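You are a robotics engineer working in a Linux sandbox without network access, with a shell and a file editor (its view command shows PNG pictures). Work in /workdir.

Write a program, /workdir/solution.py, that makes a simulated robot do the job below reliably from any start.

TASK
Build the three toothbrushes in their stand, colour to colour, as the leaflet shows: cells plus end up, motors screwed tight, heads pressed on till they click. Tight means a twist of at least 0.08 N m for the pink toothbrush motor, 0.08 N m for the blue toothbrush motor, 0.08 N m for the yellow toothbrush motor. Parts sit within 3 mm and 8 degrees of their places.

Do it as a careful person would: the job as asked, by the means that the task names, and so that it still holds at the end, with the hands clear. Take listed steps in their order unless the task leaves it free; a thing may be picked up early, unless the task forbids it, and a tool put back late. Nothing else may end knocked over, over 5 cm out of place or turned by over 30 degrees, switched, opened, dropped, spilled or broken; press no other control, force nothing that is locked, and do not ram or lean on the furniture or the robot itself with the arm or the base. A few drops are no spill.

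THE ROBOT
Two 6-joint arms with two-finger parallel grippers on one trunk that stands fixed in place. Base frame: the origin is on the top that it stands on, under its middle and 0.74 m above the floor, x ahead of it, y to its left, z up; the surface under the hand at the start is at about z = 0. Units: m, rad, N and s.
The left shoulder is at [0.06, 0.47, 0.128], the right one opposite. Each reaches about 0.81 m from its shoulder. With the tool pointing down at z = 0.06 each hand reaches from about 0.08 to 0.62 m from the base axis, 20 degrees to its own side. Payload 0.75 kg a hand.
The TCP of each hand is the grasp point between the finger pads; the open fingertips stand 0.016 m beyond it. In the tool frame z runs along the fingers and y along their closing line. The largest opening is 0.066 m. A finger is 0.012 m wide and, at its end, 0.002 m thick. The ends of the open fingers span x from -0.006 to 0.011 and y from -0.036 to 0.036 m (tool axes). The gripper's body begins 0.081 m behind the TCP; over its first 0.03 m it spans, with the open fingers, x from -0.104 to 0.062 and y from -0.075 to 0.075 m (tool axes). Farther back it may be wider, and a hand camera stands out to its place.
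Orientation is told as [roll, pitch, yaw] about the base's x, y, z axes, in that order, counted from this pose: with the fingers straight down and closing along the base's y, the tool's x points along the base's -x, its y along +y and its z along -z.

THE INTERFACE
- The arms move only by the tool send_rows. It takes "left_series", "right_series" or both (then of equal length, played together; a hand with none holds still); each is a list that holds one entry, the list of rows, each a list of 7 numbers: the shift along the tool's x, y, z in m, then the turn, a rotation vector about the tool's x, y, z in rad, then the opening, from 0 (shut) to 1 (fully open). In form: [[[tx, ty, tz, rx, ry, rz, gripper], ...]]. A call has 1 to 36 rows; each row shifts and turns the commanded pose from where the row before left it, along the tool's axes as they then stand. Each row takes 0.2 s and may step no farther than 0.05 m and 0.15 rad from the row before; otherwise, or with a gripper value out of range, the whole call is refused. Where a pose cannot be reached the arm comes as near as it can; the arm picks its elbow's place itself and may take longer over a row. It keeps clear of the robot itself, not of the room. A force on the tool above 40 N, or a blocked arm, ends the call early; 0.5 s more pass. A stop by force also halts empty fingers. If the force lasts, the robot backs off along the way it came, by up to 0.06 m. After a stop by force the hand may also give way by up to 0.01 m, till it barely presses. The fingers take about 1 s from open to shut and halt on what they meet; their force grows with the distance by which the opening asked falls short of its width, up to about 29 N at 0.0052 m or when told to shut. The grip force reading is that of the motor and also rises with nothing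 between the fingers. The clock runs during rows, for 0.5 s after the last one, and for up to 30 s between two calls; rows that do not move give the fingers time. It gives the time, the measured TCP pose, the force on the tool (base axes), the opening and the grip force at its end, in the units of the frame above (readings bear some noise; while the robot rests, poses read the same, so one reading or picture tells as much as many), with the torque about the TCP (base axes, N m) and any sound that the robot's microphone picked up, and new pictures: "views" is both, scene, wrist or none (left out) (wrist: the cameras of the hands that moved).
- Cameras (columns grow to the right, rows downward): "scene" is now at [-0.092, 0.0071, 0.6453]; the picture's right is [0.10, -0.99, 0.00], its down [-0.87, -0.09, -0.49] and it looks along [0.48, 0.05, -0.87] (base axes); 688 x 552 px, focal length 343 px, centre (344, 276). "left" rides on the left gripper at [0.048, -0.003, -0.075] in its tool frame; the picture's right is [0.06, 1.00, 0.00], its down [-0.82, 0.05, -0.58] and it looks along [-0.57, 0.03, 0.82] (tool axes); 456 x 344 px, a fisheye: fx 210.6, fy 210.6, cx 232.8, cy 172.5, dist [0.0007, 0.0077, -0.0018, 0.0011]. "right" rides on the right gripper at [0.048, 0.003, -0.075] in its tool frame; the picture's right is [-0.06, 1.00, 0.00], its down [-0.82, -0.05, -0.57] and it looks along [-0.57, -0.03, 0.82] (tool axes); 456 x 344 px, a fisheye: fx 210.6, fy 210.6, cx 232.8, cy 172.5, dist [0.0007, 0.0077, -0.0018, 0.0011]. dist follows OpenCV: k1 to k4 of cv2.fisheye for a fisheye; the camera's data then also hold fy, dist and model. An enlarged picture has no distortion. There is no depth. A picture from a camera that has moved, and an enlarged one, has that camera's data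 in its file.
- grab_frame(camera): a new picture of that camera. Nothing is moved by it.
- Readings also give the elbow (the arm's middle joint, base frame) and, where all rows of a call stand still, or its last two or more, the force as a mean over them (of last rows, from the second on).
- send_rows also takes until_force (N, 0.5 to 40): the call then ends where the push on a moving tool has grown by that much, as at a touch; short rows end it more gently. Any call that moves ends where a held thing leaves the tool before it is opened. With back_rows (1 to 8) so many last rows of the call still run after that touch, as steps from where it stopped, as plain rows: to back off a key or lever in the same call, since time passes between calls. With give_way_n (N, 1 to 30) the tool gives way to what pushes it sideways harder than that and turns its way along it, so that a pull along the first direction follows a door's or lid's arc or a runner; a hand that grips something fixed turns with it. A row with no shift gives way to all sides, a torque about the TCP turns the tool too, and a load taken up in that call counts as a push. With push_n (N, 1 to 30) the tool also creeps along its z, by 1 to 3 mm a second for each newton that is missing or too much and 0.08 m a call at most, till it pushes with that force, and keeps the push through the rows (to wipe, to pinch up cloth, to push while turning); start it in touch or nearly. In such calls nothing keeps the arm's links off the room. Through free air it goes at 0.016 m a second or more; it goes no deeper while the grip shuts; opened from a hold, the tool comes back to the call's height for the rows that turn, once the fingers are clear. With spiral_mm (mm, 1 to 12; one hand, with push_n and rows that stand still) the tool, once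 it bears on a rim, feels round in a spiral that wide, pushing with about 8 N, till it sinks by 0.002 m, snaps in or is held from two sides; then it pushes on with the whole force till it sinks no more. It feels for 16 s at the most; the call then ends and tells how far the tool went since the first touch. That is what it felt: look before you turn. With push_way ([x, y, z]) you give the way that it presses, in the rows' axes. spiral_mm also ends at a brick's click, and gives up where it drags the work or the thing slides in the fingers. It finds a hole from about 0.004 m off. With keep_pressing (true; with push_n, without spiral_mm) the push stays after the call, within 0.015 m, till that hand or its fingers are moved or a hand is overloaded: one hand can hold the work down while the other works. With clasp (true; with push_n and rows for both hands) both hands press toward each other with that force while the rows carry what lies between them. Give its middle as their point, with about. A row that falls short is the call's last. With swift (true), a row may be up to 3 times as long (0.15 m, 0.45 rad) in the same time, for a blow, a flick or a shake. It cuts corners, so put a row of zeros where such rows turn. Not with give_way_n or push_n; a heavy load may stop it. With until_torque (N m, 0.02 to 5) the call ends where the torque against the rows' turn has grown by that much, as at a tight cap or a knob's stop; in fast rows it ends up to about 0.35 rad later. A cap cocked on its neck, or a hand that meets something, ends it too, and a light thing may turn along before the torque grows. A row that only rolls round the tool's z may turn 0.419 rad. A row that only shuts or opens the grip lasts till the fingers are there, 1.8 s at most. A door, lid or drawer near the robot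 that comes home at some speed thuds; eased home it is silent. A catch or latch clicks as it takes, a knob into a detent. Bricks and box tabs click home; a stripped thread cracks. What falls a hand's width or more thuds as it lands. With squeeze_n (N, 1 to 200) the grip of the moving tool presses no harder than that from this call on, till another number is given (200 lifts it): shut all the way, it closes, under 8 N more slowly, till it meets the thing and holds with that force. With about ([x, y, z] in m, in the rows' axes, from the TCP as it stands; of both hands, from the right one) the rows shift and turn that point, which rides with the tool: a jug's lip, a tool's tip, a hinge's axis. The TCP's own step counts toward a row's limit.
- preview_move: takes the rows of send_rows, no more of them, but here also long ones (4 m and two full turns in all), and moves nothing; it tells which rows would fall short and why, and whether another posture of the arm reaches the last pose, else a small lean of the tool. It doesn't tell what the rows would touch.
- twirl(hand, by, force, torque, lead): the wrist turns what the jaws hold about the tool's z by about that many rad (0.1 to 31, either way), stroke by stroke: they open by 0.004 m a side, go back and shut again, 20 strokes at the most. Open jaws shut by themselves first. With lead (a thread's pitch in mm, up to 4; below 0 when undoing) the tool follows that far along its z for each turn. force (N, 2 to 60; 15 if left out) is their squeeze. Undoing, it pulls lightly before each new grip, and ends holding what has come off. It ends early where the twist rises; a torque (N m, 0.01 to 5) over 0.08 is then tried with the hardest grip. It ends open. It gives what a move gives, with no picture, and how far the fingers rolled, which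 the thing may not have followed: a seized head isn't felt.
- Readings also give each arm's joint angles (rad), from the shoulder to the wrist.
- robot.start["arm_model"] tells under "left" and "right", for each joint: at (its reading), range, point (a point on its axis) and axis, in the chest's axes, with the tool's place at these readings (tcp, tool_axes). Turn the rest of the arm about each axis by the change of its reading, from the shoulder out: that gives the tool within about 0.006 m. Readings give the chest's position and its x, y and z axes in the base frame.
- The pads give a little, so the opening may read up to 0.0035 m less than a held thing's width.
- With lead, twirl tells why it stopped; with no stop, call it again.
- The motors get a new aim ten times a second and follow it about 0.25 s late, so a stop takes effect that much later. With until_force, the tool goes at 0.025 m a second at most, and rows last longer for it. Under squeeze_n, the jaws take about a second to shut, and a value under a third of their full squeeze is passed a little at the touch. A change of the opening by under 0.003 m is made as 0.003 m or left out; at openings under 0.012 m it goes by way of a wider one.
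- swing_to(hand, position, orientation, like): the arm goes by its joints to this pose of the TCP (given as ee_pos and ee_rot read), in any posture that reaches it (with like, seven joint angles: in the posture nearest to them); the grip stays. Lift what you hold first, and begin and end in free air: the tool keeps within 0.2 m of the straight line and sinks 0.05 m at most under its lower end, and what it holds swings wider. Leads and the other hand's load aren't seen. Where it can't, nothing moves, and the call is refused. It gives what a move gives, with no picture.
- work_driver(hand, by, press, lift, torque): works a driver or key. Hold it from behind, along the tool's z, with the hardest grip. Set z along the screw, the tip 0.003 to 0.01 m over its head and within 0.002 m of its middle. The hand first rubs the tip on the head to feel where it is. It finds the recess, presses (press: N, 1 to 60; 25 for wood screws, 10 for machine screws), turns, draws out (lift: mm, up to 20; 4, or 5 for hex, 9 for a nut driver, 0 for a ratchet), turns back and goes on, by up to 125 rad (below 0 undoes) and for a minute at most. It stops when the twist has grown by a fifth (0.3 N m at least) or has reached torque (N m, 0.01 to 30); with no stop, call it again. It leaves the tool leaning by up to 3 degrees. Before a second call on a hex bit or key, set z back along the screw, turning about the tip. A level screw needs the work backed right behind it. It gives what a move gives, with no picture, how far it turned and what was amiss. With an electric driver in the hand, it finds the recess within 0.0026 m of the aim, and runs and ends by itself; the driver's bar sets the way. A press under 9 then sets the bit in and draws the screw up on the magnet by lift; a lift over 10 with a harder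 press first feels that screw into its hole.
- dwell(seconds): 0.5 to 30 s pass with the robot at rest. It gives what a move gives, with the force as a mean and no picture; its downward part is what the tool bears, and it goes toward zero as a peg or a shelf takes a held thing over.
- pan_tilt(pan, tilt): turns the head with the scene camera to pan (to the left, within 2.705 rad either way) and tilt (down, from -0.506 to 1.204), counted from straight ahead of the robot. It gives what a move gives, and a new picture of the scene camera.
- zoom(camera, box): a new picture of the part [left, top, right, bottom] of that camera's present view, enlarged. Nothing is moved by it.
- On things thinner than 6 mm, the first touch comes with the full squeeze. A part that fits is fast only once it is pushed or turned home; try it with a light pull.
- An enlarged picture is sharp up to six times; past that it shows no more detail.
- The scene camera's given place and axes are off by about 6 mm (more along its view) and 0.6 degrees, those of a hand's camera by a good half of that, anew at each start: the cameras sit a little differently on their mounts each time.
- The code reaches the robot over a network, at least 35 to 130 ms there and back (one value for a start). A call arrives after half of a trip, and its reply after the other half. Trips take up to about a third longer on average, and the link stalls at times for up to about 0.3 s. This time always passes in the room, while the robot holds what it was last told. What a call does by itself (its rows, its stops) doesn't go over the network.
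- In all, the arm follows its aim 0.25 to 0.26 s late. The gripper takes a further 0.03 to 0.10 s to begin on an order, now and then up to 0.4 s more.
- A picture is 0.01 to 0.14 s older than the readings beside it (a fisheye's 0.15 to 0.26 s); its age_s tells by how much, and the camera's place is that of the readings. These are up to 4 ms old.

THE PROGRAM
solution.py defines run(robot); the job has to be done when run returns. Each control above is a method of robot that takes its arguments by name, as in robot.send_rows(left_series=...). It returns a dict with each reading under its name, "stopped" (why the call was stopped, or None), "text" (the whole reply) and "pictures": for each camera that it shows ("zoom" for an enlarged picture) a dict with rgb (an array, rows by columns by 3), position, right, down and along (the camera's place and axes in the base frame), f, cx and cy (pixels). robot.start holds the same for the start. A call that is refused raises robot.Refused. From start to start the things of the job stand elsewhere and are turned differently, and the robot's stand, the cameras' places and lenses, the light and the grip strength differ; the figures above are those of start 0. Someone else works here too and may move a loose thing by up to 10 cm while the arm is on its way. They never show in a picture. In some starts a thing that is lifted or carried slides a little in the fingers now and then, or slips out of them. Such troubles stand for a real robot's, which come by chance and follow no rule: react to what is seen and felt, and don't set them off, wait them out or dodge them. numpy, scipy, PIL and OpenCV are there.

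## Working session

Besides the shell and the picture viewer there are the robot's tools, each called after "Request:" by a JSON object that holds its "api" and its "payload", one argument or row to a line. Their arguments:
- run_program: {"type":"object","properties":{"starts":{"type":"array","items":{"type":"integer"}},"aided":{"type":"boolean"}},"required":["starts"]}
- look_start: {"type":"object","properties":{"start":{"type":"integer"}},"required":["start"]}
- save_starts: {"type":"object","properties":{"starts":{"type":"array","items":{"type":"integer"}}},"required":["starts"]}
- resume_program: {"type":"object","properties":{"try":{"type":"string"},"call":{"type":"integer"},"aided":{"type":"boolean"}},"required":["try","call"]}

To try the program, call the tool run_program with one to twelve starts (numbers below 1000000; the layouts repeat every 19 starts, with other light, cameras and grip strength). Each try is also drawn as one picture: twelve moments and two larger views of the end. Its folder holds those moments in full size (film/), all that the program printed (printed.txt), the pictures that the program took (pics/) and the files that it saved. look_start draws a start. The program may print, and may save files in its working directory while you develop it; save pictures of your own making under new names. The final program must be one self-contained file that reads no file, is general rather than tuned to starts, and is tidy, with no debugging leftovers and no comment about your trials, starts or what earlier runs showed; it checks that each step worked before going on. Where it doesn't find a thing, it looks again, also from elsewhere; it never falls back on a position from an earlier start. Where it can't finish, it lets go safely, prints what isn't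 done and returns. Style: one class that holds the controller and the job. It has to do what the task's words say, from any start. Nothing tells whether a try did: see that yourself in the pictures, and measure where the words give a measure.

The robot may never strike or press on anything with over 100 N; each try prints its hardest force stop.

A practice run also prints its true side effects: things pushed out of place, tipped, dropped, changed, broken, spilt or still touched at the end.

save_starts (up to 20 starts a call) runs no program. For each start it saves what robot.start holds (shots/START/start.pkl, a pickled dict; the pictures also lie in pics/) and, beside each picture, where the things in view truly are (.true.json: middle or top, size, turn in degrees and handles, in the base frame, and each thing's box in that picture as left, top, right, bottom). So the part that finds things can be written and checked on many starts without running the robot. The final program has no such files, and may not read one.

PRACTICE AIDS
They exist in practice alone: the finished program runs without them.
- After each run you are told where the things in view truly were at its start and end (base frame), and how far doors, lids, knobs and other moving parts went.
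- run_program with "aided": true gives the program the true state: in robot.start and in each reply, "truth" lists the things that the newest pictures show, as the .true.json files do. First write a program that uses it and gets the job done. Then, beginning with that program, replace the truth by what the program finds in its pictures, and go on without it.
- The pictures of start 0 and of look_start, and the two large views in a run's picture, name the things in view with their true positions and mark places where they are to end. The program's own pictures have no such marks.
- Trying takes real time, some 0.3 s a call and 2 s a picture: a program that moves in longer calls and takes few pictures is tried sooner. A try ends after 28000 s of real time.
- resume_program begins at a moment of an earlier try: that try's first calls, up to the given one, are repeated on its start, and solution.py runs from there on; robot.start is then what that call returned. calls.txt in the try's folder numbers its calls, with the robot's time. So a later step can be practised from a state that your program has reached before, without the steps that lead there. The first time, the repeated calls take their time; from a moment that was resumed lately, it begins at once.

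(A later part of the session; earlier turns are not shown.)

```bash
cd /workdir; cat src/f_*.py src/i_*.py
```

```text
# ---------------------------------------------------------------------------------------------------------------------
# Searching: points of known colour are tried at many poses, and the best poses are fitted to the edges

LEAFLET_FACE = frame(axes=rotation((0.47 - np.pi / 2) * Y))
LEAFLET = [mark(apply(LEAFLET_FACE, rectangle((0, 0.297), (-0.21, 0.21), 0)), LEAFLET_FACE[:3, 2], WHITE, WOOD),
           solid(apply(LEAFLET_FACE, block((0, 0.297), (-0.21, 0.21), (-0.004, -0.002), ANY).points), WHITE, WOOD)]


def probes(*groups):
    """Joins groups of (points, colour, weight) into one set of probes; a weight below 0 rules that colour out."""
    return Record(points=np.vstack([points for points, _, _ in groups]),
                  colours=np.concatenate([np.full(len(points), colour) for points, colour, _ in groups]),
                  weights=np.concatenate([np.full(len(points), weight / len(points)) for points, _, weight in groups]))


def board_probes():
    rim = np.vstack([lattice([-1, 1], np.linspace(-0.9, 0.9, 6)), lattice([-0.6, 0, 0.6], [-1, 1])])
    inside, outside = (np.column_stack([rim * (BOARD_HALF + way), np.full(len(rim), 0.01)]) for way in (-0.012, 0.016))
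    labels = [([(-0.021, y, STAND_TOP), (-0.030, y, 0.035)], colour, 0.1) for colour, y in POCKET_Y.items()]
    return probes((inside, GREEN, 0.35), (outside, WOOD, 0.35), *labels)


def leaflet_probes():
    inside = np.vstack([lattice([0.01], np.linspace(-0.2, 0.2, 9), [0]), lattice([0.03, 0.06, 0.09], [-0.2, 0.2], [0])])
    outside = np.vstack([lattice([-0.012], np.linspace(-0.2, 0.2, 9), [0]), lattice([0.01, 0.04], [-0.225, 0.225], [0])])
    return probes((apply(LEAFLET_FACE, inside), WHITE, 0.7), (apply(LEAFLET_FACE, outside), WOOD, 0.3))


def part_probes(part):
    groups = []
    for colour, weight in ((part.colour, 1.0), (WHITE, 0.5)):
        shapes = [shape for shape in part.shapes if shape.colour == colour and shape.planes is not None]
        for shape in shapes:
            corners = lattice([-1, 1], [-1, 1], [-1, 0, 1] if np.ptp(shape.points[:, 2]) > 0.02 else [0])
            points = shape.centre + corners * np.ptp(shape.points, axis=0) * [0.22, 0.22, 0.4]
            groups.append((points, colour, weight / len(shapes)))
    if part.kind == 'ring':
        groups.append((circle(0.017, 0.004, sides=6), part.colour, -1.0))
    return probes(*groups)


def weigh_colours(views):
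    """Notes for each view how much each pixel speaks for each colour or, showing board or table, against it."""
    for view in views:
        shares = colour_shares(view.rgb)[1:-1, 1:-1]
        background = shares[..., GREEN] + shares[..., WOOD]
        shares[..., [GREEN, WOOD]] *= 2
        view.evidence = np.pad(shares - background[..., None], [(1, 1), (1, 1), (0, 0)])
        blank([view], view.covers)


def blank(views, covers):
    """Takes the pixels that show these known things out of the evidence."""
    for view in views:
        columns, rows = (np.arange(1, size, 3) for size in view.size)
        far = view.pose[:3, 3] + 2 * rays(view, lattice(columns, rows))
        mask = covered(view, far, covers).reshape(len(columns), len(rows)).T.astype(np.uint8)
        mask = cv2.resize(mask, view.size.tolist(), interpolation=cv2.INTER_NEAREST)
        view.evidence[cv2.dilate(mask, np.ones((3, 3), np.uint8)) > 0] = 0


def support(views, points, colours):
    """The evidence, summed over the views, that the points have these colours."""
    total = np.zeros(points.shape[:-1])
    for view in views:
        pixels = np.rint(np.clip(project(view, points), 0, view.size - 1)).astype(int)
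        total += view.evidence[pixels[..., 1], pixels[..., 0], colours]
    return total


def likeliest(views, probe, poses, count, apart):
    """The poses with the most evidence whose probes lie at least so far apart from each other's on average."""
    points = probe.points @ np.swapaxes(poses[:, :3, :3], 1, 2) + poses[:, None, :3, 3]
    scores = np.maximum(support(views, points, probe.colours), np.where(probe.weights < 0, 0, -np.inf)) @ probe.weights
    order, chosen = np.argsort(-scores)[:np.sum(scores > max(0.5 * scores.max(initial=0), 0.2))], []
    while len(order) and len(chosen) < count:
        chosen.append(poses[order[0]])
        order = order[norm(points[order] - points[order[0]]).mean(axis=1) > apart]
    return chosen


def flat_poses(xs, ys, yaws):
    places = lattice(xs, ys, yaws)
    poses = np.tile(np.eye(4), (len(places), 1, 1))
    poses[:, :2, 3], poses[:, :3, :3] = places[:, :2], turns(Z, places[:, 2])
    return poses


def flattened(pose):
    return frame(pose[:3, 3] * [1, 1, 0], rotation(np.arctan2(pose[1, 0], pose[0, 0]) * Z))


def find_board(view):
    """The board's pose in the frame in which the view is posed, or None."""
    poses = flat_poses(np.arange(0.10, 0.45, 0.012), np.arange(-0.25, 0.25, 0.012), np.arange(-0.9, 0.91, 0.06))
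    spread = np.diag([0.02, 0.02, 0.012, 0.02, 0.02, 0.05]) ** 2
    weigh_colours([view])
    fits = [fit([view], BOARD, pose, spread, (16, 10, 6, 3, 2)) for pose in likeliest([view], board_probes(), poses, 3, 0.02)]
    best = max(fits, key=lambda found: found.hits, default=None)
    return best.pose if best and best.hits > 60 and best.share > 0.3 else None


def find_leaflet(views):
    poses = flat_poses(np.arange(0.10, 0.3, 0.006), np.arange(-0.2, 0.2, 0.008), np.arange(-0.3, 0.31, 0.05))
    spread = np.diag([0.01, 0.01, 0.0005, 0.001, 0.001, 0.03]) ** 2
    for pose in likeliest(views, leaflet_probes(), poses, 1, 0):
        return fit(views, LEAFLET[:1], pose, spread, (8, 4, 2), [(BOARD, np.eye(4))], 8).pose


def coloured_spots(views, colour, spots, heights):
    """Which of the spots have something of this colour over them."""
    points = standing(spots)[:, :3, 3] + np.multiply.outer(heights, Z)[:, None]
    return support(views, points, colour).max(axis=0) > 0.25


def find_clutter(views):
    """Heaps of the parts' colours that are far larger than any part, as circles (middle, radius) that fill them."""
    xs, ys, heaps = np.arange(-0.3, 0.35, 0.005), np.arange(-0.6, 0.6, 0.005), []
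    spots = lattice(xs, ys)
    for colour in COLOUR_NAMES:
        mask = coloured_spots(views, colour, spots, [0.025]).reshape(len(xs), len(ys)).astype(np.uint8)
        mask = cv2.morphologyEx(mask, cv2.MORPH_CLOSE, np.ones((3, 3), np.uint8))
        depth = 0.005 * cv2.distanceTransform(np.pad(mask, 1), cv2.DIST_L2, 5)[1:-1, 1:-1].ravel()
        while depth.max() > 0.032:
            heaps.append((spots[depth.argmax()], depth.max()))
            depth[norm(spots - heaps[-1][0]) < depth.max()] = 0
    return heaps


def resting_poses(part, spots):
    """The poses, standing and lying, that put the part's colour over these spots."""
    form = part.form
    height = next(shape.centre[2] for shape in part.shapes if shape.colour == part.colour)
    spins = [frame(axes=rotation(spin * Z)) for spin in SPINS[:form.symmetry:2]]
    upright = [standing(spots) @ spin for spin in spins]
    flat = [lying(form, spots + (form.length / 2 - height) * np.array([np.cos(heading), np.sin(heading)]), heading)
            for heading in SPINS]
    return np.concatenate(upright), np.concatenate([poses @ spin for poses in flat for spin in spins[::3]])


def pose_spread(part, pose, shift, height, tilt, turn):
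    """The covariance of a resting part's pose; it tilts and turns about its middle, and spins only if that shows."""
    axis, lever = pose[:3, 2], np.eye(6)
    lever[:3, 3:] = cross(np.eye(3), -part.form.length / 2 * axis).T
    across = np.eye(3) - np.outer(axis, axis)
    spread = np.diag([shift, shift, height, 0, 0, 0]) ** 2
    spread[3:, 3:] = (across @ np.diag([tilt, tilt, turn]) ** 2 @ across
                      + np.outer(axis, axis) * (turn if part.form.symmetry > 1 else 1e-4) ** 2)
    return lever @ spread @ lever.T


def stack_spread(pose, height):
    """The covariance of the pose of a part in the stand: it leans with its handle, which has some play in its pocket."""
    lever = np.eye(6)
    lever[:3, 3:] = cross(np.eye(3), (pose[2, 3] - 0.038) * Z).T
    return lever @ np.diag([0.001, 0.001, height, 0.03, 0.03, 0.03]) ** 2 @ lever.T


def find_candidates(views, part, spots, covers, count):
    """Fits of the part at the likeliest poses over these spots."""
    spots = spots[coloured_spots(views, part.colour, spots, [0.004, 0.012, 0.021, 0.03])]
    fits = []
    for poses, height, tilt in zip(resting_poses(part, spots), (0.001, 0.003), (0.01, 0.15)):
        for pose in likeliest(views, part_probes(part), poses, count, 0.018):
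            spread = pose_spread(part, pose, 0.005, height, tilt, 0.25)
            fits.append(fit(views, part.shapes, pose, spread, (10, 6, 3, 2), covers, 4))
    return fits


def fit_spin(views, part, found, covers, spins):
    """Fits a part whose section is not round again from these further spins, and gives the best of the fits."""
    if part.form.symmetry == 1:
        return found
    starts = [found.pose @ frame(axes=rotation(spin * Z)) for spin in spins]
    return max([found] + [fit(views, part.shapes, start, pose_spread(part, start, 0.001, 0.0005, 0.01, 0.2), (4, 3, 2), covers, 4)
                          for start in starts], key=lambda result: result.hits)
    # Deciding --------------------------------------------------------------------------------------------------------

    def open_pockets(self, part):
        filled = [other.pocket for other in self.parts if other.kind == part.kind]
        return [pocket for pocket in POCKET_Y if pocket not in filled and part.colour in (pocket, PURPLE)]

    def obstacles_later(self, part):
        """What may be in the part's way when its turn comes: the steps before it and its own in the other pockets."""
        earlier = KINDS[:KINDS.index(part.kind)]
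        seats = [(kind, pocket) for pocket in POCKET_Y for kind in earlier + [part.kind] * (part.colour not in (pocket, PURPLE))]
        return (self.obstacles([part] + [other for other in self.parts if other.kind in earlier])
                + [piece for kind, pocket in seats for piece in part_obstacles(FORMS[kind], over_pocket(pocket, FORMS[kind].home))])

    def choose_move(self, kind):
        """The next move of this step, or None. A part that the work would shut in is first laid out in the open."""
        moves = []
        for part in self.known_parts():
            if part.pocket is not None:
                continue
            pockets, now, later = self.open_pockets(part), self.obstacles([part]), self.obstacles_later(part)
            move, taking = plan_direct(self.arms, part, pockets, later)
            cost_later = min(move.cost, 20)
            if part.kind == kind:
                move, _ = plan_direct(self.arms, part, pockets, now)
                if move.cost > EASY_COST:
                    move = plan_detour(self.arms, part, pockets, now, later, min(move.cost - 0.3, 15)) or move
                moves.append((move.cost - 2 * max(cost_later - move.cost, 0), move))
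            elif move.cost > EASY_COST:
                if min(rate_grasps(arm, part, part.pose, now).min() for arm in self.arms) < taking - 0.3:
                    move = plan_detour(self.arms, part, pockets, now, later, min(move.cost - 0.3, 15))
                    moves += [(move.cost - 100, move)] if move else []
        return min((pair for pair in moves if np.isfinite(pair[1].cost)), key=lambda pair: pair[0], default=(0, None))[1]

    # The job ---------------------------------------------------------------------------------------------------------

    def prepare(self):
        for arm in self.arms:
            self.align_aim(arm)
            self.calibrate_eye(arm)
        for arm in self.arms:
            self.follow(arm, [swing(true_joints(arm), rest_joints(arm))], still=2)

    def advance(self, kind):
        """Does the next thing that this step of the leaflet needs."""
        for part in self.parts:
            if part.kind == 'motor' and part.pocket is not None and not part.done:
                return self.screw(part)
        move = self.choose_move(kind)
        if move is None:
            raise RuntimeError(f'no {kind} can be reached')
        self.trace('MOVE', part=move.part.name, arm=move.arm.name, cost=move.cost, lean=np.degrees(np.arccos(-move.grasp[2, 2])), w=move.width * 1000, pocket=move.pocket, goal=move.goal[:3, 3] * 1000)
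        if self.take(move):
            (self.set_down if move.pocket is None else self.seat)(move)
```

```bash
cd /workdir; cat src/g_*.py
```

```text
# ---------------------------------------------------------------------------------------------------------------------

class ToothbrushBuilder:
    """Finds the parts, moves the arms and builds the toothbrushes step by step as the leaflet shows."""

    def __init__(self, robot):
        self.robot = robot
        self.arms = [make_arm(robot.start, name) for name in ('left', 'right')]
        self.gains = {name: white_gains(picture['rgb']) for name, picture in robot.start['pictures'].items()}
        self.parts = [make_part(kind, PURPLE if kind == 'cell' else colour) for kind in FORMS for colour in POCKET_Y]
        self.fixtures = board_obstacles()
        self.surroundings, self.covers = [], []
        self.note(robot.start)

    # Moving ----------------------------------------------------------------------------------------------------------

    def note(self, reply):
        for arm in self.arms:
            arm.read = solve_joints(arm, tool_reading(reply, arm.name))
            arm.opening = reply[arm.name + '_opening']
        return reply

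    def known_parts(self, without=()):
        return [part for part in self.parts if part.pose is not None and not any(part is other for other in without)]

    def obstacles(self, without=()):
        """All that the arms must keep clear of: the board, its surroundings, the camera mast and the parts."""
        mast = frame(np.mean([base_pose(arm, arm.errors)[:3, 3] for arm in self.arms], axis=0) * [1, 1, 0])
        return (self.fixtures + self.surroundings + [post(mast, 0.045, 0, 0.03), post(mast, 0.03, 0, 0.7)]
                + [piece for part in self.known_parts(without) for piece in part_obstacles(part.form, part.pose)])

    def align_aim(self, arm):
        """Gives the arm an absolute aim in free air where it stands, after which its rows can be reckoned exactly."""
        arm.way, arm.trim = np.zeros(6), np.zeros(6)
        arm.aim = arm.read + lead(arm, arm.read)
        tool = links(arm, arm.aim).tool
        self.note(self.robot.swing_to(hand=arm.name, position=tool[:3, 3].tolist(), orientation=Rotation.from_matrix(
            tool[:3, :3] @ TOOL_DOWN).as_euler('xyz').tolist()))

    def send(self, arm, rows):
        reply = self.note(self.robot.send_rows(**{arm.name + '_series': [rows]}))
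        if reply['stopped']:
            arm.aim = arm.read
            raise RuntimeError(f"the {arm.name} arm was stopped: {reply['stopped']}")
        return reply

    def rows_along(self, arm, start, way, pace):
        """Rows that lead the arm evenly from these readings through these true joint angles."""
        way = np.vstack([start, read_joints(arm, way)])
        tools = links(arm, way).tool
        steps = np.array([offset(b, a) for a, b in zip(tools, tools[1:])])
        gone = np.cumsum([0, *np.maximum(norm(steps[:, :3]) / pace, norm(steps[:, 3:]) / min(6 * pace, 0.12)) + 1e-9])
        marks = np.linspace(0, gone[-1], int(np.ceil(gone[-1])) + 1)
        if len(marks) > 3:
            marks = np.concatenate([[0, marks[1] / 3], marks[1:-1], [marks[-1] - marks[1] / 3, marks[-1]]])
        rows, turned = [], start
        for joints in np.column_stack([np.interp(marks[1:], gone, angles) for angles in way.T]):
            moving = np.abs(joints - turned) > 0.0006
            arm.way, turned = np.where(moving, np.sign(joints - turned), arm.way), np.where(moving, joints, turned)
            rows += rows_to(arm, joints + lead(arm, joints) + arm.trim)
        return rows

    def follow(self, arm, legs, pace=0.035, still=0, trim=True):
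        """Moves along the legs, each a sequence of true joint angles; what it then lacks trims its further aims."""
        starts = [arm.read] + [read_joints(arm, leg[-1]) for leg in legs]
        rows = [row for start, leg in zip(starts, legs) for row in self.rows_along(arm, start, leg, pace)]
        rows += [[0.0] * 6 + [arm.grip]] * still
        for first in range(0, len(rows), 36):
            reply = self.send(arm, rows[first:first + 36])
        if trim:
            arm.trim = np.clip(arm.aim - arm.read - lead(arm, arm.read), -0.06, 0.06)
        return reply

    def slide(self, arm, tool, pace=0.015, **options):
        return self.follow(arm, [joints_for(arm, straight(tool_pose(arm), tool)[1:])], pace, **options)

    def settle(self, arm, tool, within=0.0008):
        """Corrects the arm's rest till the fingertips are where they should be; gives what is still amiss."""
        for attempt in range(5):
            miss = apply(tool_pose(arm), FINGERTIP * Z) - apply(tool, FINGERTIP * Z)
            if attempt == 4 or norm(miss * [1, 1, 0.7]) < within:
                return norm(miss)
            self.slide(arm, tool)

    def jog(self, arm, turns):
        """Turns single joints; the others stay put, held by their friction."""
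        before = lead(arm, arm.read)
        arm.way = np.where(turns == 0, arm.way, np.sign(turns))
        return self.send(arm, rows_to(arm, arm.aim + turns + lead(arm, arm.read) - before))

    def line_up(self, arm, target, within):
        """Jogs the held part's foot onto the arc on which the shoulder alone lowers it to the target."""
        log = []
        for attempt in range(12):
            foot, slopes = foot_slopes(arm)
            drift = slopes[:2, 1] / slopes[2, 1]
            miss = (target - foot)[:2] - drift * (target - foot)[2]
            log.append(norm(miss) * 1000)
            if norm(miss) < within + 0.00004 * attempt:
                break
            self.jog(arm, least_jog(slopes, slopes[:2] - np.outer(drift, slopes[2]), miss))
        self.trace('  lined', log=np.array(log), h=(foot - target)[2] * 1000)

    def sink(self, arm, height):
        """Lowers the held part's foot to this height by the shoulder alone."""
        foot, slopes = foot_slopes(arm)
        self.jog(arm, np.eye(6)[1] * (height - foot[2]) / slopes[2, 1])

    def set_grip(self, arm, opening):
        arm.grip = float(np.clip(opening / FULL_OPENING, 0, 1))
        self.send(arm, [[0.0] * 6 + [arm.grip]])

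    def travel(self, arm, goal, still=0):
        """Takes the arm round all obstacles to these true joint angles, with the other one out of its way."""
        other = next(other for other in self.arms if other is not arm)
        if np.abs(goal - rest_joints(arm)).max() > 0:
            self.park(other)
        balls = hand_balls(max(arm.opening, arm.grip * FULL_OPENING))
        if arm.load:
            balls = np.vstack([balls, load_balls(arm.load.part, arm.load.pose)])
        hand = prism(tool_pose(other) @ frame((-0.02, 0, -0.11)), (0.09, 0.08, 0.13), 0.04)
        way = find_way(arm, true_joints(arm), goal, balls, self.obstacles() + [hand])
        if way.legs is None:
            raise RuntimeError(f'the {arm.name} arm finds no free way')
        legs = [leg for leg in way.legs if np.abs(leg[-1] - leg[0]).max() > 0.002] or [goal[None]]
        self.follow(arm, legs, 0.035 if way.lack < 0.004 else 0.018, still)
        self.trace('travelled', arm=arm.name, lack=way.lack * 1000, d=offset(tool_pose(arm), tool_pose(arm, goal)) * 1000, trim=arm.trim * 1000)

    def park(self, arm):
        if np.abs(true_joints(arm) - rest_joints(arm)).max() > 0.15:
            self.travel(arm, rest_joints(arm), still=2)

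    # Seeing ----------------------------------------------------------------------------------------------------------

    def enlarge(self, camera, view, points, least=45, most=110):
        """An enlarged view of these points of the world, taken from where the view was."""
        pixels = project(view, points)
        half = np.clip(np.ptp(pixels, axis=0).max() / 2 + 12, least, most)
        middle = np.clip((pixels.min(0) + pixels.max(0)) / 2, half, view.size - half)
        box = [int(value) for value in (*(middle - half), *(middle + half))]
        return make_view(self.robot.zoom(camera=camera, box=box)['pictures']['zoom'], self.gains[camera], view.pose)

    def grab(self, camera):
        picture = self.robot.grab_frame(camera=camera)['pictures'][camera]
        return make_view(picture, self.gains[camera], told_pose(picture))

    def scene_views(self):
        """Finds the board with the scene camera and gives enlarged views of the work, or none if it is not seen."""
        view = self.grab('scene')
        board = find_board(view)
        if board is None:
            return []
        for arm in self.arms:
            if norm(offset(base_pose(arm, arm.errors) @ board, np.eye(4))[:2]) > 0.03:
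                arm.base, arm.errors[BASE] = inverse(flattened(board)), 0
        view.pose = inverse(board) @ view.pose
        views = [self.enlarge('scene', view, rectangle((-0.17, 0.17), (y - 0.12, y + 0.12), 0.03), most=150)
                 for y in (-0.24, 0.03, 0.30)]
        found = fit(views, BOARD, np.eye(4), np.diag([0.003] * 3 + [0.01] * 3) ** 2, (8, 4, 3, 2), spacing=7)
        self.trace('scene', hits=found.hits, share=found.share, d=offset(found.pose, np.eye(4)) * 1000)
        for view in views:
            view.pose = inverse(found.pose) @ view.pose
        return views

    def snap(self, arm, *details):
        """Takes the hand camera's picture and an enlarged one of each detail, a set of points of the world."""
        view = self.grab(arm.name)
        view.pose = camera_pose(arm, arm.errors)
        return [view] + [self.enlarge(arm.name, view, points) for points in details]

    def pose_views(self, arm, views):
        hand = [(finger_shapes(arm.opening), tool_pose(arm))]
        for view in views:
            view.pose, view.covers = camera_pose(arm, arm.errors), hand

    def part_covers(self, without=()):
        return [(part.shapes, part.pose) for part in self.known_parts(without)]

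    def look(self, arm, *details):
        """Takes pictures with the hand camera and corrects the arm's errors by where the board shows in them."""
        forget_local_errors(arm)
        views = self.snap(arm, *details)
        self.pose_views(arm, views)
        expected = views[0].pose
        slopes = error_slopes(arm, lambda errors: expected @ inverse(camera_pose(arm, errors)))
        spread = slopes @ arm.spread @ slopes.T
        reaches = (24, 16, 10, 6, 3) if np.trace(spread[:3, :3]) > 0.005 ** 2 else (8, 5, 3)
        spread = 4 * spread + np.diag([0.001] * 3 + [0.004] * 3) ** 2
        covers = self.part_covers() + ([(arm.load.part.shapes, tool_pose(arm) @ arm.load.pose)] if arm.load else [])
        board = fit(views[:1], BOARD, np.eye(4), spread, reaches, covers)
        board = fit(views, BOARD, board.pose, spread, (8, 5, 3, 2), covers, 7)
        self.trace('look', arm=arm.name, hits=board.hits, share=board.share, d=offset(board.pose, np.eye(4)) * 1000)
        if board.hits > 40 and board.share > 0.3:
            learn_errors(arm, slopes, offset(board.pose, np.eye(4)), board.information / 2)
            self.pose_views(arm, views)
        return views

    def calibrate_eye(self, arm):
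        """Finds where the hand camera sits by the outlines of the fingertips."""
        tips = apply(tool_pose(arm), [(0.02, 0.034, FINGERTIP), (-0.01, -0.034, 0)])
        view = self.snap(arm, tips)[1]
        view.pose = expected = eye_pose(arm, arm.errors)
        shapes = finger_shapes(arm.opening, -0.014)
        for shape in shapes:
            near_tip = shape.ends[:, :, 2].max(axis=1) > 0
            shape.ends, shape.faces = shape.ends[near_tip], shape.faces[near_tip]
        slopes = error_slopes(arm, lambda errors: expected @ inverse(eye_pose(arm, errors)))
        found = fit([view], shapes, np.eye(4), slopes @ arm.spread @ slopes.T, (40, 24, 12, 6, 3, 2))
        self.trace('eye', arm=arm.name, hits=found.hits, share=found.share, d=offset(found.pose, np.eye(4)) * 1000)
        if found.share > 0.4:
            information = np.linalg.inv(np.linalg.inv(found.information + np.eye(6)) + np.eye(6) * 0.0003 ** 2)
            learn_errors(arm, slopes, offset(found.pose, np.eye(4)), information)
        return found.share > 0.4

    def measure_load(self, arm, views):
        """Finds how the held part sits between the fingers; tells whether it was seen there."""
        tool, part = tool_pose(arm), arm.load.part
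        start = tool @ arm.load.pose
        lever = np.kron(np.eye(2), tool[:3, :3])
        lever[:3, 3:] = cross(tool[:3, :3].T, start[:3, 3] - apply(tool, (PAD_X, 0, FINGERTIP - 0.004))).T
        for looseness, reaches in ((1, (12, 6, 4, 3, 2)), (4, (48, 32, 20, 12, 6, 4, 3, 2))):
            spread = lever @ np.diag([0.0015 * looseness, 0.0003, 0.0015 * looseness, 0.015, 0.06 * looseness, 0.015]) ** 2 @ lever.T
            spread[3:, 3:] += np.outer(start[:3, 2], start[:3, 2]) * 0.05 ** 2 * (part.form.symmetry > 1)
            found = fit(views[-1:], part.shapes, start, spread, reaches, [(BOARD, np.eye(4))] + self.part_covers(), 4)
            self.trace('load', part=part.name, hits=found.hits, share=found.share, views=views, shapes=part.shapes,
                       pose=found.pose, d=offset(inverse(tool) @ found.pose, arm.load.pose) * 1000)
            if found.share > 0.45 and found.hits > 30:
                arm.load.pose = inverse(tool) @ found.pose
                return True
        return False

    def refit(self, part, views, spread, least=0.45):
        """Fits a part again near where it is thought to be; tells whether it was seen there."""
        covers = [(BOARD, np.eye(4))] + self.part_covers([part])
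        found = fit(views[-1:], part.shapes, part.pose, spread, (20, 12, 6, 4, 3, 2), covers, 4)
        if part.pocket is None:
            found = fit_spin(views[-1:], part, found, covers, (-0.8, -0.3, 0.3, 0.8, 1.57))
        self.trace('refit', part=part.name, hits=found.hits, share=found.share, views=views, shapes=part.shapes, pose=found.pose,
                   d=offset(found.pose, part.pose) * 1000, at=found.pose[:3, 3] * 1000, true=part)
        if found.share > least and found.hits > 30:
            part.pose = found.pose
        return part.pose is found.pose

    def hand_views(self, arm, y):
        """Enlarged views from above of the strip of the work that runs across the board at this y."""
        joints = vantage(arm, np.array([0, y, 0]), 0.35, -arm.side * np.pi / 2, self.obstacles())
        if joints is None:
            return []
        self.travel(arm, joints, still=2)
        return self.look(arm, *(rectangle((x - 0.09, x + 0.09), (y - 0.1, y + 0.1), 0.02) for x in (-0.09, 0.09)))[1:]

    def find_surroundings(self, views):
        """Finds the leaflet and any heap on the table, and takes them out of the evidence."""
        leaflet = find_leaflet(views)
        covers = [] if leaflet is None else [(LEAFLET, leaflet)]
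        self.surroundings = [prism(pose @ LEAFLET_FACE @ frame((0.149, 0, -0.04)), (0.149, 0.21, 0.04)) for _, pose in covers]
        blank(views, covers + [(BOARD[:2], np.eye(4))])
        for middle, radius in find_clutter(views):
            self.surroundings.append(post(frame([*middle, 0]), radius - 0.008, 0, radius))
            covers.append(([lathe([(radius, 0), (radius, 0.3 * radius), (0.5 * radius, 0.8 * radius)], ANY)], frame([*middle, 0])))
            self.trace('clutter', at=middle * 1000, r=radius * 1000)
        self.covers = covers + [(BOARD, np.eye(4))]

    def find_parts(self, views, wanted, spots):
        """Searches the views for the wanted parts over these spots; the best fits that do not overlap are taken."""
        for part in wanted:
            part.pose = None
        blank(views, self.covers[:-1] + [(BOARD[:2], np.eye(4))] + self.part_covers())
        for least, count in ((0.55, 2), (0.5, 2), (0.42, 4), (0.32, 6)):
            missing = [part for part in wanted if part.pose is None and (least < 0.55 or part.kind != 'ring')]
            hiding = self.covers + self.part_covers()
            fits = [(name, found) for name, part in {part.name: part for part in missing}.items()
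                    for found in find_candidates(views, part, spots, hiding, count + (part.kind == 'cell'))]
            taken = []
            for name, found in sorted(fits, key=lambda pair: -pair[1].share ** 3 * pair[1].hits):
                part = next((part for part in missing if part.name == name and part.pose is None), None)
                self.trace('cand', name=name, hits=found.hits, share=found.share, at=found.pose[:3, 3] * 1000, axis=found.pose[:3, 2])
                if part and found.share > least and found.hits > 15 and not self.overlaps(part, found.pose):
                    part.pose = fit_spin(views, part, found, hiding, (-1, -0.5, 0.5, 1, 1.57)).pose
                    taken.append((part.shapes, part.pose))
                    self.trace('FOUND', name=name, hits=found.hits, share=found.share, least=least)
            blank(views, taken)

    def overlaps(self, part, pose):
        """Whether the part's axis would run through another part, the stand or, unless it is upright, a holder."""
        others = [piece for other in self.known_parts() for piece in part_obstacles(other.form, other.pose)]
        axis = apply(pose, np.outer([0.2, 0.5, 0.8], part.form.length * Z))
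        return gaps(axis, 0.0, others + self.fixtures[1:2 if pose[2, 2] > 0.9 else None]).min() < 0.0005

    def survey(self):
        """Looks the work over from the scene camera and from both hands, and finds all loose parts anew."""
        for arm in self.arms:
            self.set_grip(arm, FULL_OPENING)
            self.park(arm)
        views, wanted = self.scene_views(), [part for part in self.parts if part.pocket is None]
        for strips in (((0.29, 0.11), (-0.24, -0.07)), ((0.40, 0.19, 0.02), (-0.33, -0.15))):
            for arm, places in zip(self.arms, strips):
                self.look(arm)
                for y in places:
                    views += self.hand_views(arm, y)
                self.park(arm)
            weigh_colours(views)
            self.find_surroundings(views)
            self.find_parts(views, wanted, lattice(np.arange(-0.3, 0.3, 0.004), np.arange(-0.5, 0.52, 0.004)))
            if all(part.pose is not None for part in wanted):
                break
```

```bash
cd /workdir; cat src/h_*.py; for f in core harness exp7 mock w1; do echo "#### $f"; cat dev/$f.py; done; cat dev/tv.sh
```

```text
    # Handling --------------------------------------------------------------------------------------------------------

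    def inspect(self, arm, part):
        """Measures a loose part from where the hand is; if it has gone, searches the hand camera's whole view."""
        views = self.look(arm, corners(part, part.pose))
        upright = part.pose[2, 2] > 0.9
        if self.refit(part, views, pose_spread(part, part.pose, 0.004, *((0.0005, 0.01) if upright else (0.003, 0.1)), 0.15), 0.55):
            return
        spots = part.pose[:2, 3] + lattice(*[np.arange(-0.16, 0.16, 0.004)] * 2)
        weigh_colours(views)
        self.find_parts(views, [part], spots)
        if part.pose is None:
            raise RuntimeError(f'the {part.name} is not where it was')

    def take(self, move):
        """Picks the part up; gives False, with the hand empty, if a closer look calls for a new plan."""
        arm, part, planned = move.arm, move.part, move.part.pose
        back = frame(-move.backoff * Z)
        arm.grip = (move.width + SPARE_OPENINGS[-1]) / FULL_OPENING
        self.travel(arm, joints_for(arm, planned @ move.grasp @ back), still=2)
        self.inspect(arm, part)
        change = offset(part.pose @ move.grasp, planned @ move.grasp)
        if norm(change[:3]) > (0.006 if move.cost < EASY_COST else 0.002) or norm(change[3:]) > 0.12:
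            return False
        tool = part.pose @ move.grasp
        arm.grip = roomy_opening(arm, tool, move.width, self.obstacles([part])) / FULL_OPENING
        self.slide(arm, tool @ back)
        self.slide(arm, tool @ frame(-max(move.backoff - 0.018, 0.02) * Z))
        self.settle(arm, tool @ frame(-max(move.backoff - 0.018, 0.02) * Z), 0.0012)
        self.slide(arm, tool @ frame(-0.004 * Z), 0.01)
        self.trace('  near', d=offset(tool_pose(arm), tool @ frame(-0.004 * Z)) * 1000, op=arm.opening * 1000)
        self.slide(arm, tool)
        miss, opening = self.settle(arm, tool), arm.opening
        self.trace('  at', d=offset(tool_pose(arm), tool) * 1000)
        if miss < 0.003:
            self.set_grip(arm, 0)
        self.trace('  shut', op=arm.opening * 1000, d=offset(tool_pose(arm), tool) * 1000)
        if miss >= 0.003 or not -0.006 < arm.opening - move.width < 0.002:
            self.set_grip(arm, opening)
            arm.trim = np.zeros(6)
            self.slide(arm, tool @ back)
            return False
        held = inverse(tool_pose(arm)) @ part.pose
        middle = apply(held, apply(move.grasp, PAD_X * X)[2] * Z)
        arm.load, part.pose = Record(part=part, pose=shifted(held, -middle[1] * Y), width=move.width), None
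        self.slide(arm, shifted(tool_pose(arm), 0.03 * Z))
        return True

    def hold_at(self, arm, pose):
        """The tool's pose that brings the held part to this pose."""
        if arm.opening < arm.load.width - 0.006:
            raise RuntimeError(f'the {arm.load.part.name} has slipped out of the fingers')
        return pose @ inverse(arm.load.pose)

    def let_go(self, arm, backoff):
        part, tool = arm.load.part, tool_pose(arm)
        self.set_grip(arm, roomy_opening(arm, tool, arm.load.width, self.obstacles()))
        part.pose, arm.load = tool @ arm.load.pose, None
        self.trace('  opened', d=offset(tool_pose(arm), tool) * 1000)
        self.slide(arm, tool @ frame(-backoff * Z), still=2)

    def set_down(self, move):
        """Sets the held part down at the move's goal."""
        arm, part = move.arm, move.part
        self.travel(arm, joints_for(arm, self.hold_at(arm, shifted(move.goal, 0.02 * Z))), still=2)
        self.measure_load(arm, self.look(arm, corners(part, tool_pose(arm) @ arm.load.pose)))
        self.slide(arm, self.hold_at(arm, shifted(move.goal, 0.005 * Z)))
        self.slide(arm, self.hold_at(arm, shifted(move.goal, 0.002 * Z)))
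        self.slide(arm, self.hold_at(arm, shifted(move.goal, -0.0005 * Z)), trim=False)
        self.trace('  down', d=offset(tool_pose(arm) @ arm.load.pose, move.goal) * 1000)
        self.let_go(arm, move.backoff)
        self.inspect(arm, part)

    def find_mouth(self, arm, pocket):
        """Measures the held part and what it goes into or onto; gives the middle of that thing's mouth."""
        part = arm.load.part
        mouth = over_pocket(pocket, part.form.mouth)[:3, 3]
        views = self.look(arm, np.vstack([corners(part, tool_pose(arm) @ arm.load.pose), circle(0.013, mouth[2] - 0.025, mouth)]))
        self.measure_load(arm, views)
        base = next((other for other in self.parts if other.pocket == pocket and other.kind == part.form.base), None)
        if base is None:
            return mouth
        views[-1].covers = views[-1].covers + [(part.shapes, tool_pose(arm) @ arm.load.pose)]
        self.refit(base, views, stack_spread(base.pose, 0.0005), 0.35)
        return apply(base.pose, (mouth[2] - base.pose[2, 3]) * Z)

    def lower(self, arm, goal, height):
        """Lowers the held part in short steps to this height; tells whether it got there."""
        while True:
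            foot = foot_slopes(arm)[0]
            step = max(height, foot[2] - 0.009)
            reply = self.slide(arm, self.hold_at(arm, frame([*goal[:2, 3], step]) @ frame(axes=goal[:3, :3])), 0.006, trim=False)
            lag = foot_slopes(arm)[0][2] - step
            self.trace('  lower', z=step * 1000, d=(foot_slopes(arm)[0] - [*goal[:2, 3], step]) * 1000, F=np.array(reply[arm.name + '_contact_force']))
            if lag > 0.004 or step == height:
                return lag + step - height < 0.004

    def seat(self, move):
        """Brings the held part to its pocket and into its seat, feeling round for the mouth if it does not go in."""
        arm, part, form = move.arm, move.part, move.part.form
        goal = shifted(move.goal, (form.mouth + 0.012 - move.goal[2, 3]) * Z)
        self.travel(arm, joints_for(arm, self.hold_at(arm, goal)), still=2)
        for aside in 0.0012 * np.array([0 * X, 0 * X, X, -X, Y, -Y, X + Y, -X - Y, X - Y, Y - X]):
            for _ in range(2):
                goal[:3, 3] = self.find_mouth(arm, move.pocket) + aside
                tool = self.hold_at(arm, shifted(goal, 0.005 * Z))
                far = norm(offset(tool, tool_pose(arm))[3:]) > 0.05 or form.capture < 0.002
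                self.slide(arm, tool, still=2 * far)
                if not far:
                    break
            self.line_up(arm, goal[:3, 3], form.capture / 5)
            self.sink(arm, form.mouth - 0.002)
            self.sink(arm, form.mouth - 0.005)
            self.trace('  sunk', d=(foot_slopes(arm)[0] - goal[:3, 3]) * 1000)
            if foot_slopes(arm)[0][2] < form.mouth - 0.0025 and self.lower(arm, goal, form.seat + 0.006 * (part.kind == 'head')):
                break
            self.slide(arm, self.hold_at(arm, shifted(goal, 0.008 * Z)), still=2)
        else:
            raise RuntimeError(f'the {part.name} does not go in')
        if part.kind == 'head':
            part.done = self.press(arm, goal)
        self.let_go(arm, move.backoff)
        part.pocket = move.pocket
        self.refit(part, self.look(arm, corners(part, part.pose)), stack_spread(part.pose, 0.004))
        part.done = part.done or part.kind not in ('motor', 'head')

    def press(self, arm, goal):
        """Presses the held head down, harder step by step, till it clicks; then takes the load off the arm."""
        trim, clicked = arm.trim, False
        for _ in range(12):
            goal = frame([*goal[:2, 3], foot_slopes(arm)[0][2] - 0.002], goal[:3, :3])
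            reply = self.slide(arm, self.hold_at(arm, goal), 0.002)
            clicked = 'click' in reply['text']
            self.trace('  press', at=foot_slopes(arm)[0] * 1000, F=np.array(reply[arm.name + '_contact_force']), x=self.extra(reply), trim=arm.trim * 1000)
            if clicked or reply[arm.name + '_contact_force'][2] > 33:
                break
        arm.trim = trim
        self.slide(arm, tool_pose(arm), trim=False)
        return clicked

    def screw(self, motor):
        """Turns the motor down on its handle till the twist tells that it is tight."""
        grasps = np.array([frame(0.038 * Z, rotation(spin * Z) @ TOOL_DOWN) for spin in SPINS])
        tools, opening = frame(motor.pose[:3, 3]) @ grasps, 0.036
        costs = [rate_stations(arm, tools, opening, np.full(len(tools), 0.065), 0, self.obstacles([motor]))
                 + np.abs(joints_for(arm, tools)[:, 5]) / 10 for arm in self.arms]
        number, spin = np.unravel_index(np.argmin(costs), np.shape(costs))
        arm = self.arms[number]
        self.trace('SCREW', arm=arm.name, cost=np.min(costs))
        arm.grip = opening / FULL_OPENING
        self.travel(arm, joints_for(arm, tools[spin] @ frame(-0.065 * Z)), still=2)
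        self.refit(motor, self.look(arm, corners(motor, motor.pose)), stack_spread(motor.pose, 0.002))
        tool = frame(apply(motor.pose, 0.029 * Z) + 0.009 * Z, tools[spin, :3, :3])
        self.slide(arm, tool @ frame(-0.045 * Z))
        self.slide(arm, tool)
        self.settle(arm, tool)
        for _ in range(3):
            reply = self.note(self.robot.twirl(hand=arm.name, by=25, force=15, torque=0.11, lead=2))
            self.trace('twirled', d=offset(tool_pose(arm), tool) * 1000, op=arm.opening * 1000, x=self.extra(reply), text=reply['text'][:300])
            if reply['fingers rolled'] < 20:
                break
        arm.aim, arm.grip = arm.read + lead(arm, arm.read) + arm.trim, opening / FULL_OPENING
        self.slide(arm, shifted(tool_pose(arm), 0.075 * Z))
        self.align_aim(arm)
        self.slide(arm, tool @ frame(-0.07 * Z), still=2)
        motor.pose = shifted(motor.pose, (motor.form.home - motor.pose[2, 3]) * Z)
        self.refit(motor, self.look(arm, corners(motor, motor.pose)), stack_spread(motor.pose, 0.004))
        motor.done = True

#### core
"""dev access to the pieces in src/"""
import glob,sys,os
sys.path.insert(0,'/workdir/dev')
_src=''.join(open(f).read() for f in sorted(glob.glob('/workdir/src/[a-z]_*.py')))
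open('/workdir/v/built.py','w').write(_src)
exec(compile(_src,'/workdir/v/built.py','exec'))
np.set_printoptions(precision=2,suppress=True,linewidth=200)
def drawfit(view,shapes,pose,scale=2,im=None,covers=(),colour=(0,255,0),spacing=2):
    if im is None: im=cv2.resize((np.clip(view.rgb,0,1)**0.8*255).astype(np.uint8)[...,::-1],None,fx=scale,fy=scale,interpolation=cv2.INTER_CUBIC).copy()
    rows=outline(view,shapes,pose,covers,spacing)
    for p in (project(view,apply(pose,rows[:,:3]))+0.5)*scale: 
        x,y=int(p[0]),int(p[1])
        if 0<=x<im.shape[1] and 0<=y<im.shape[0]: im[y,x]=colour; im[y,max(x-1,0)]=colour
    return im
def pics(run):
    from lib import load
    L=load(run); fs=sorted(glob.glob(run+'/pics/*.png')); nums=sorted({f.split('/')[-1][:3] for f in fs if '_' in f})
    E=[e for e in L if e[3]['pictures']]
    return L,[(e,{c:f'{run}/pics/{n}_{c}.png' for c in e[3]['pictures']}) for e,n in zip(E,nums)]
#### harness
"""dev wrapper: trace, log, checkpoints, replay"""
from core import *
from lib import Logger,load
import time,pickle,json
from PIL import Image
def fmt(v):
    return np.array2string(v,precision=1,separator=' ').replace('\n','') if isinstance(v,np.ndarray) else f'{v:.3g}' if isinstance(v,float) else str(v)
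class Replay:
    class Refused(Exception): pass
    def __init__(s,run,first=0,check=True):
        s.run=run; s.L={e[0]:e for e in load(run)}; s._n=first; s.check=check
        s.nums=sorted({int(f.split('/')[-1].split('_')[0]) for f in glob.glob(run+'/pics/[0-9]*.png')}); s.start=s.reply(first)
    def reply(s,n):
        r=dict(s.L[n][3]); P={}
        for c,p in r['pictures'].items(): P[c]=dict(p,rgb=np.array(Image.open(f'{s.run}/pics/{s.nums[r["pic"]]:03d}_{c}.png').convert('RGB')))
        r['pictures']=P; return r
    def __getattr__(s,name):
        def g(**kw):
            s._n+=1
            if s._n not in s.L: raise EOFError(s._n)
            if s.L[s._n][1]!=name: raise EOFError(f'diverged at {s._n}: {name} vs {s.L[s._n][1]}')
            return s.reply(s._n)
        return g
class Dev(ToothbrushBuilder):
    def __init__(s,robot,log=None,state=None):
        s.log=log or open('trace.txt','w'); s.t=0; s.npic=0; s.truth={}; s.live=not isinstance(robot,Replay) and not hasattr(type(robot),'mock'); s.cpu0=time.process_time()
        robot=Logger(robot) if s.live else robot
        if state is None: super().__init__(robot)
        else: s.__dict__.update(state); s.robot=robot; s.note(robot.start)
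    def checkpoint(s,what=''):
        if s.live:
            s.note(s.robot.dwell(seconds=0.5)); os.makedirs('ck',exist_ok=True)
            pickle.dump({k:v for k,v in s.__dict__.items() if k not in('robot','log','live','cpu0','last')},open(f'ck/{s.robot._n}_{s.t:.2f}.pkl','wb'))
        else: s.note(s.robot.dwell(seconds=0.5))
        s.trace('CHECKPOINT',what=what,cpu=time.process_time()-s.cpu0)
    def note(s,reply):
        s.t=reply['t']; s.last=reply
        if reply.get('stopped'): s.trace('STOP',why=reply['stopped'])
        return super().note(reply)
    def grab(s,camera):
        r=s.robot.grab_frame(camera=camera); p=r['pictures'][camera]; s.truth=r.get('truth',[])
        for t in s.truth:
            if 'pink bristled' in t['name'] and not hasattr(s,'B'): s.B=frame((t['centre'][0]+0.002,t['centre'][1]+0.191,0))
        return make_view(p,s.gains[camera],told_pose(p))
    def true(s,p):
        C=[t for t in s.truth if t['name'].endswith(p.kind) and (p.kind=='cell' or t['name'].startswith(COLOUR_NAMES[p.colour]))]
        if not C or not hasattr(s,'B'): return '?'
        c=apply(p.pose,p.form.length/2*Z); t=min(C,key=lambda t:norm(apply(inverse(s.B),t['centre'])-c))
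        return f"{fmt(apply(inverse(s.B),t['centre'])*1000)}y{t['yaw']}t{t['tilt']}"
    def trace(s,label,views=None,shapes=None,pose=None,true=None,**kw):
        if label=='cand' and not getattr(s,'verbose',0): return
        if true is not None: kw['mid']=apply(pose,true.form.length/2*Z)*1000; kw['spin']=np.degrees(np.arctan2(pose[1,0],pose[0,0])); kw['tilt']=np.degrees(np.arccos(min(pose[2,2],1))); kw['true']=s.true(true); kw.pop('at',0)
        if views:
            s.npic+=1; cv2.imwrite(f'f{s.npic:03d}_{label}.jpg',drawfit(views[-1],shapes,pose,1)); kw['pic']=s.npic
        print(f'{s.t:6.1f} #{getattr(s.robot,"_n",0) if hasattr(s,"robot") else 0}',label,' '.join(f'{k}={fmt(v)}' for k,v in kw.items()),file=s.log,flush=True)
    def send(s,arm,rows,**kw):
        before=arm.read; r=super().send(arm,rows,**kw)
        if s.extra(r)!={'stopped':None}: s.trace('EXTRA',x=s.extra(r))
        if s.live:
            with open('moves.pkl','ab') as f: pickle.dump((arm.name,before,arm.read,arm.aim,arm.way.copy(),len(rows),kw,links(arm,arm.read).loads,r['stopped']),f)
        return r
    def extra(s,r): return {k:v for k,v in r.items() if not k.startswith(('left_','right_','chest','head')) and k not in('t','text','truth','pictures')}
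    def part(s,name): return [p for p in s.parts if p.name==name][0]
def make(cls,robot):
    if robot.start['t']<0.01: return cls(robot)
    C=[]
    for f in glob.glob('/workdir/runs/*/ck/*.pkl'):
        if abs(float(f.split('_')[-1][:-4])-robot.start['t'])<0.006: C.append(f)
    print('resuming from',C)
    return cls(robot,state=pickle.load(open(sorted(C)[-1],'rb')))
#### exp7
import sys; sys.path.insert(0,'/workdir/dev')
from harness import *
import traceback
class E(Dev):
    def open_pockets(s,part): return [s.only] if s.only in super().open_pockets(part) else []
    def known_loose(s): pass
    def choose_move(s,kind):
        P=[p for p in s.known_parts() if p.kind==kind and p.pocket is None and p.colour in(s.only,PURPLE)]
        M=[]
        for p in P:
            now=s.obstacles([p]); m,_=plan_direct(s.arms,p,[s.only],now)
            if m.cost>EASY_COST and kind!='cell': m=plan_detour(s.arms,p,[s.only],now,now,min(m.cost-.3,15)) or m
            M.append(m)
        m=min(M,key=lambda m:m.cost); return m if np.isfinite(m.cost) else None
    def go(s):
        if s.t<0.01:
            s.prepare(); s.survey(); s.only=int(s.robot.start['left_ee_pos'][0]*1e4)%3; print('colour',s.only,getattr(s,'standtruth',0))
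        for kind in KINDS:
            for n in range(6):
                if any(p.kind==kind and p.done for p in s.parts): break
                s.checkpoint(kind); s.advance(kind)
            if kind=='head': break
def run(robot):
    b=make(E,robot)
    try: b.go()
    except Exception: print(traceback.format_exc()[-600:])
#### mock
"""logic test without the simulator: perfect arms, fits that return their start"""
import sys; sys.path.insert(0,'/workdir/dev')
import core,harness,io,importlib
from harness import *
from q2 import survey_run
class Mock:
    mock=True
    class Refused(Exception): pass
    def __init__(s,k):
        s.R=Replay(survey_run(k)); s.start=s.R.start; s.T={h:tool_reading(s.start,h) for h in('left','right')}; s.op={'left':.066,'right':.066}; s.t=1; s._n=0; s.b=None; s.pics=0
    def reply(s,**x):
        r=dict(t=s.t,stopped=None,text='click',pictures={},**x); s._n+=1
        for h,T in s.T.items():
            a=[a for a in s.b.arms if a.name==h][0] if s.b else None
            if a: q=solve_joints(a,T); T=links(a,q-lead(a,q)).tool
            r[h+'_ee_pos']=T[:3,3]; r[h+'_ee_rot']=Rotation.from_matrix(T[:3,:3]@TOOL_DOWN).as_euler('xyz'); r[h+'_opening']=s.op[h]; r[h+'_contact_force']=[0,0,0]; r[h+'_ft_torque']=[0,0,0]
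        return r
    def send_rows(s,**kw):
        for h in s.T:
            for row in kw.get(h+'_series',[[]])[0]:
                if norm(np.array(row[:3]))>.05 or norm(np.array(row[3:6]))>.15: raise s.Refused(str(row))
                s.T[h]=s.T[h]@frame(row[:3],rotation(row[3:6])); s.op[h]=row[6]*.066 or s.b.mw-.0015; s.t+=.2
        s.t+=.6; return s.reply()
    def swing_to(s,hand,position,orientation): s.T[hand]=frame(position,Rotation.from_euler('xyz',orientation).as_matrix()@TOOL_DOWN); return s.reply()
    def dwell(s,seconds): return s.reply()
    def twirl(s,**kw): s.t+=90; return s.reply(**{'fingers rolled':10})
    def grab_frame(s,camera): s.pics+=1; return dict(pictures={camera:s.start['pictures'][camera]})
    def zoom(s,camera,box): s.pics+=1; return dict(pictures={'zoom':s.start['pictures'][camera]})
def fakefit(views,shapes,start,spread,*a,**k): return Record(pose=start.copy(),information=np.zeros((6,6)),hits=100,share=.9,seen=[])
core.fit=fakefit
mod=importlib.import_module(sys.argv[1])
class M(mod.E):
    def take(s,m): s.mw=m.width; return super().take(m)
    def trace(s,label,views=None,shapes=None,pose=None,true=None,**kw): super().trace(label,**kw)
    def survey(s): pass
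os.chdir('/workdir/v')
for k in map(int,sys.argv[2:]):
    R=Mock(k); st=pickle.load(open(f'state_{k}.pkl','rb')); b=M(R,open(f'mock_{k}.txt','w')); R.b=b; t0=time.process_time()
    b.surroundings=st['surroundings']; b.covers=st['covers']; b.only=k%3
    for a,o in zip(b.arms,st['arms']): a.base,a.errors,a.spread=o.base,o.errors,o.spread
    for p,o in zip(b.parts,st['parts']): p.pose=o.pose
    try: b.prepare(); b.go()
    except Exception as e: import traceback; print(traceback.format_exc()[-700:])
    print(k,f't={R.t:.0f} calls={R._n} pics={R.pics} cpu={time.process_time()-t0:.0f}',sum(p.done for p in b.parts),flush=True)
#### w1
import sys; sys.argv=['x','exp7']
exec(open('/workdir/dev/mock.py').read())
orig=core.find_way
def fw(arm,start,goal,balls,obstacles):
    r=orig(arm,start,goal,balls,obstacles)
    if r.legs is None:
        print('start',start,'goal',goal,'ends',clearance(arm,np.array([start,goal]),balls,obstacles),slack(arm,np.array([start,goal])))
        print(tool_pose(arm,start),tool_pose(arm,goal))
        for h in(.03,.06,.1,.15,.2): print(h,len(raised(arm,start,h)),len(raised(arm,goal,h)),clearance(arm,raised(arm,start,h),balls,obstacles).min(),clearance(arm,raised(arm,goal,h),balls,obstacles).min())
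    return r
core.find_way=fw
sys.argv=['x','exp7','9']
exec(open('/workdir/dev/mock.py').read().split("os.chdir('/workdir/v')")[1])
#!/bin/bash
# tv.sh run [from_t [to_t]] : compact trace
awk -v a=${2:-0} -v b=${3:-99999} '($1+0>=a && $1+0<=b && $2 ~ /^#/)' runs/$1/trace.txt | grep -v -E "EXTRA x=\{'stopped': None, \"(left|right) joints allow a turn about the tool's z of\": \[[-0-9., ]*\]\}|FOUND|clutter${X:+|$X}" | sed -E "s/\"(left|right) joints allow a turn about the tool's z of\": \[[-0-9., ]*\],? ?//; s/'stopped': None,? ?//; s/ +/ /g" | cut -c1-${W:-220}
```

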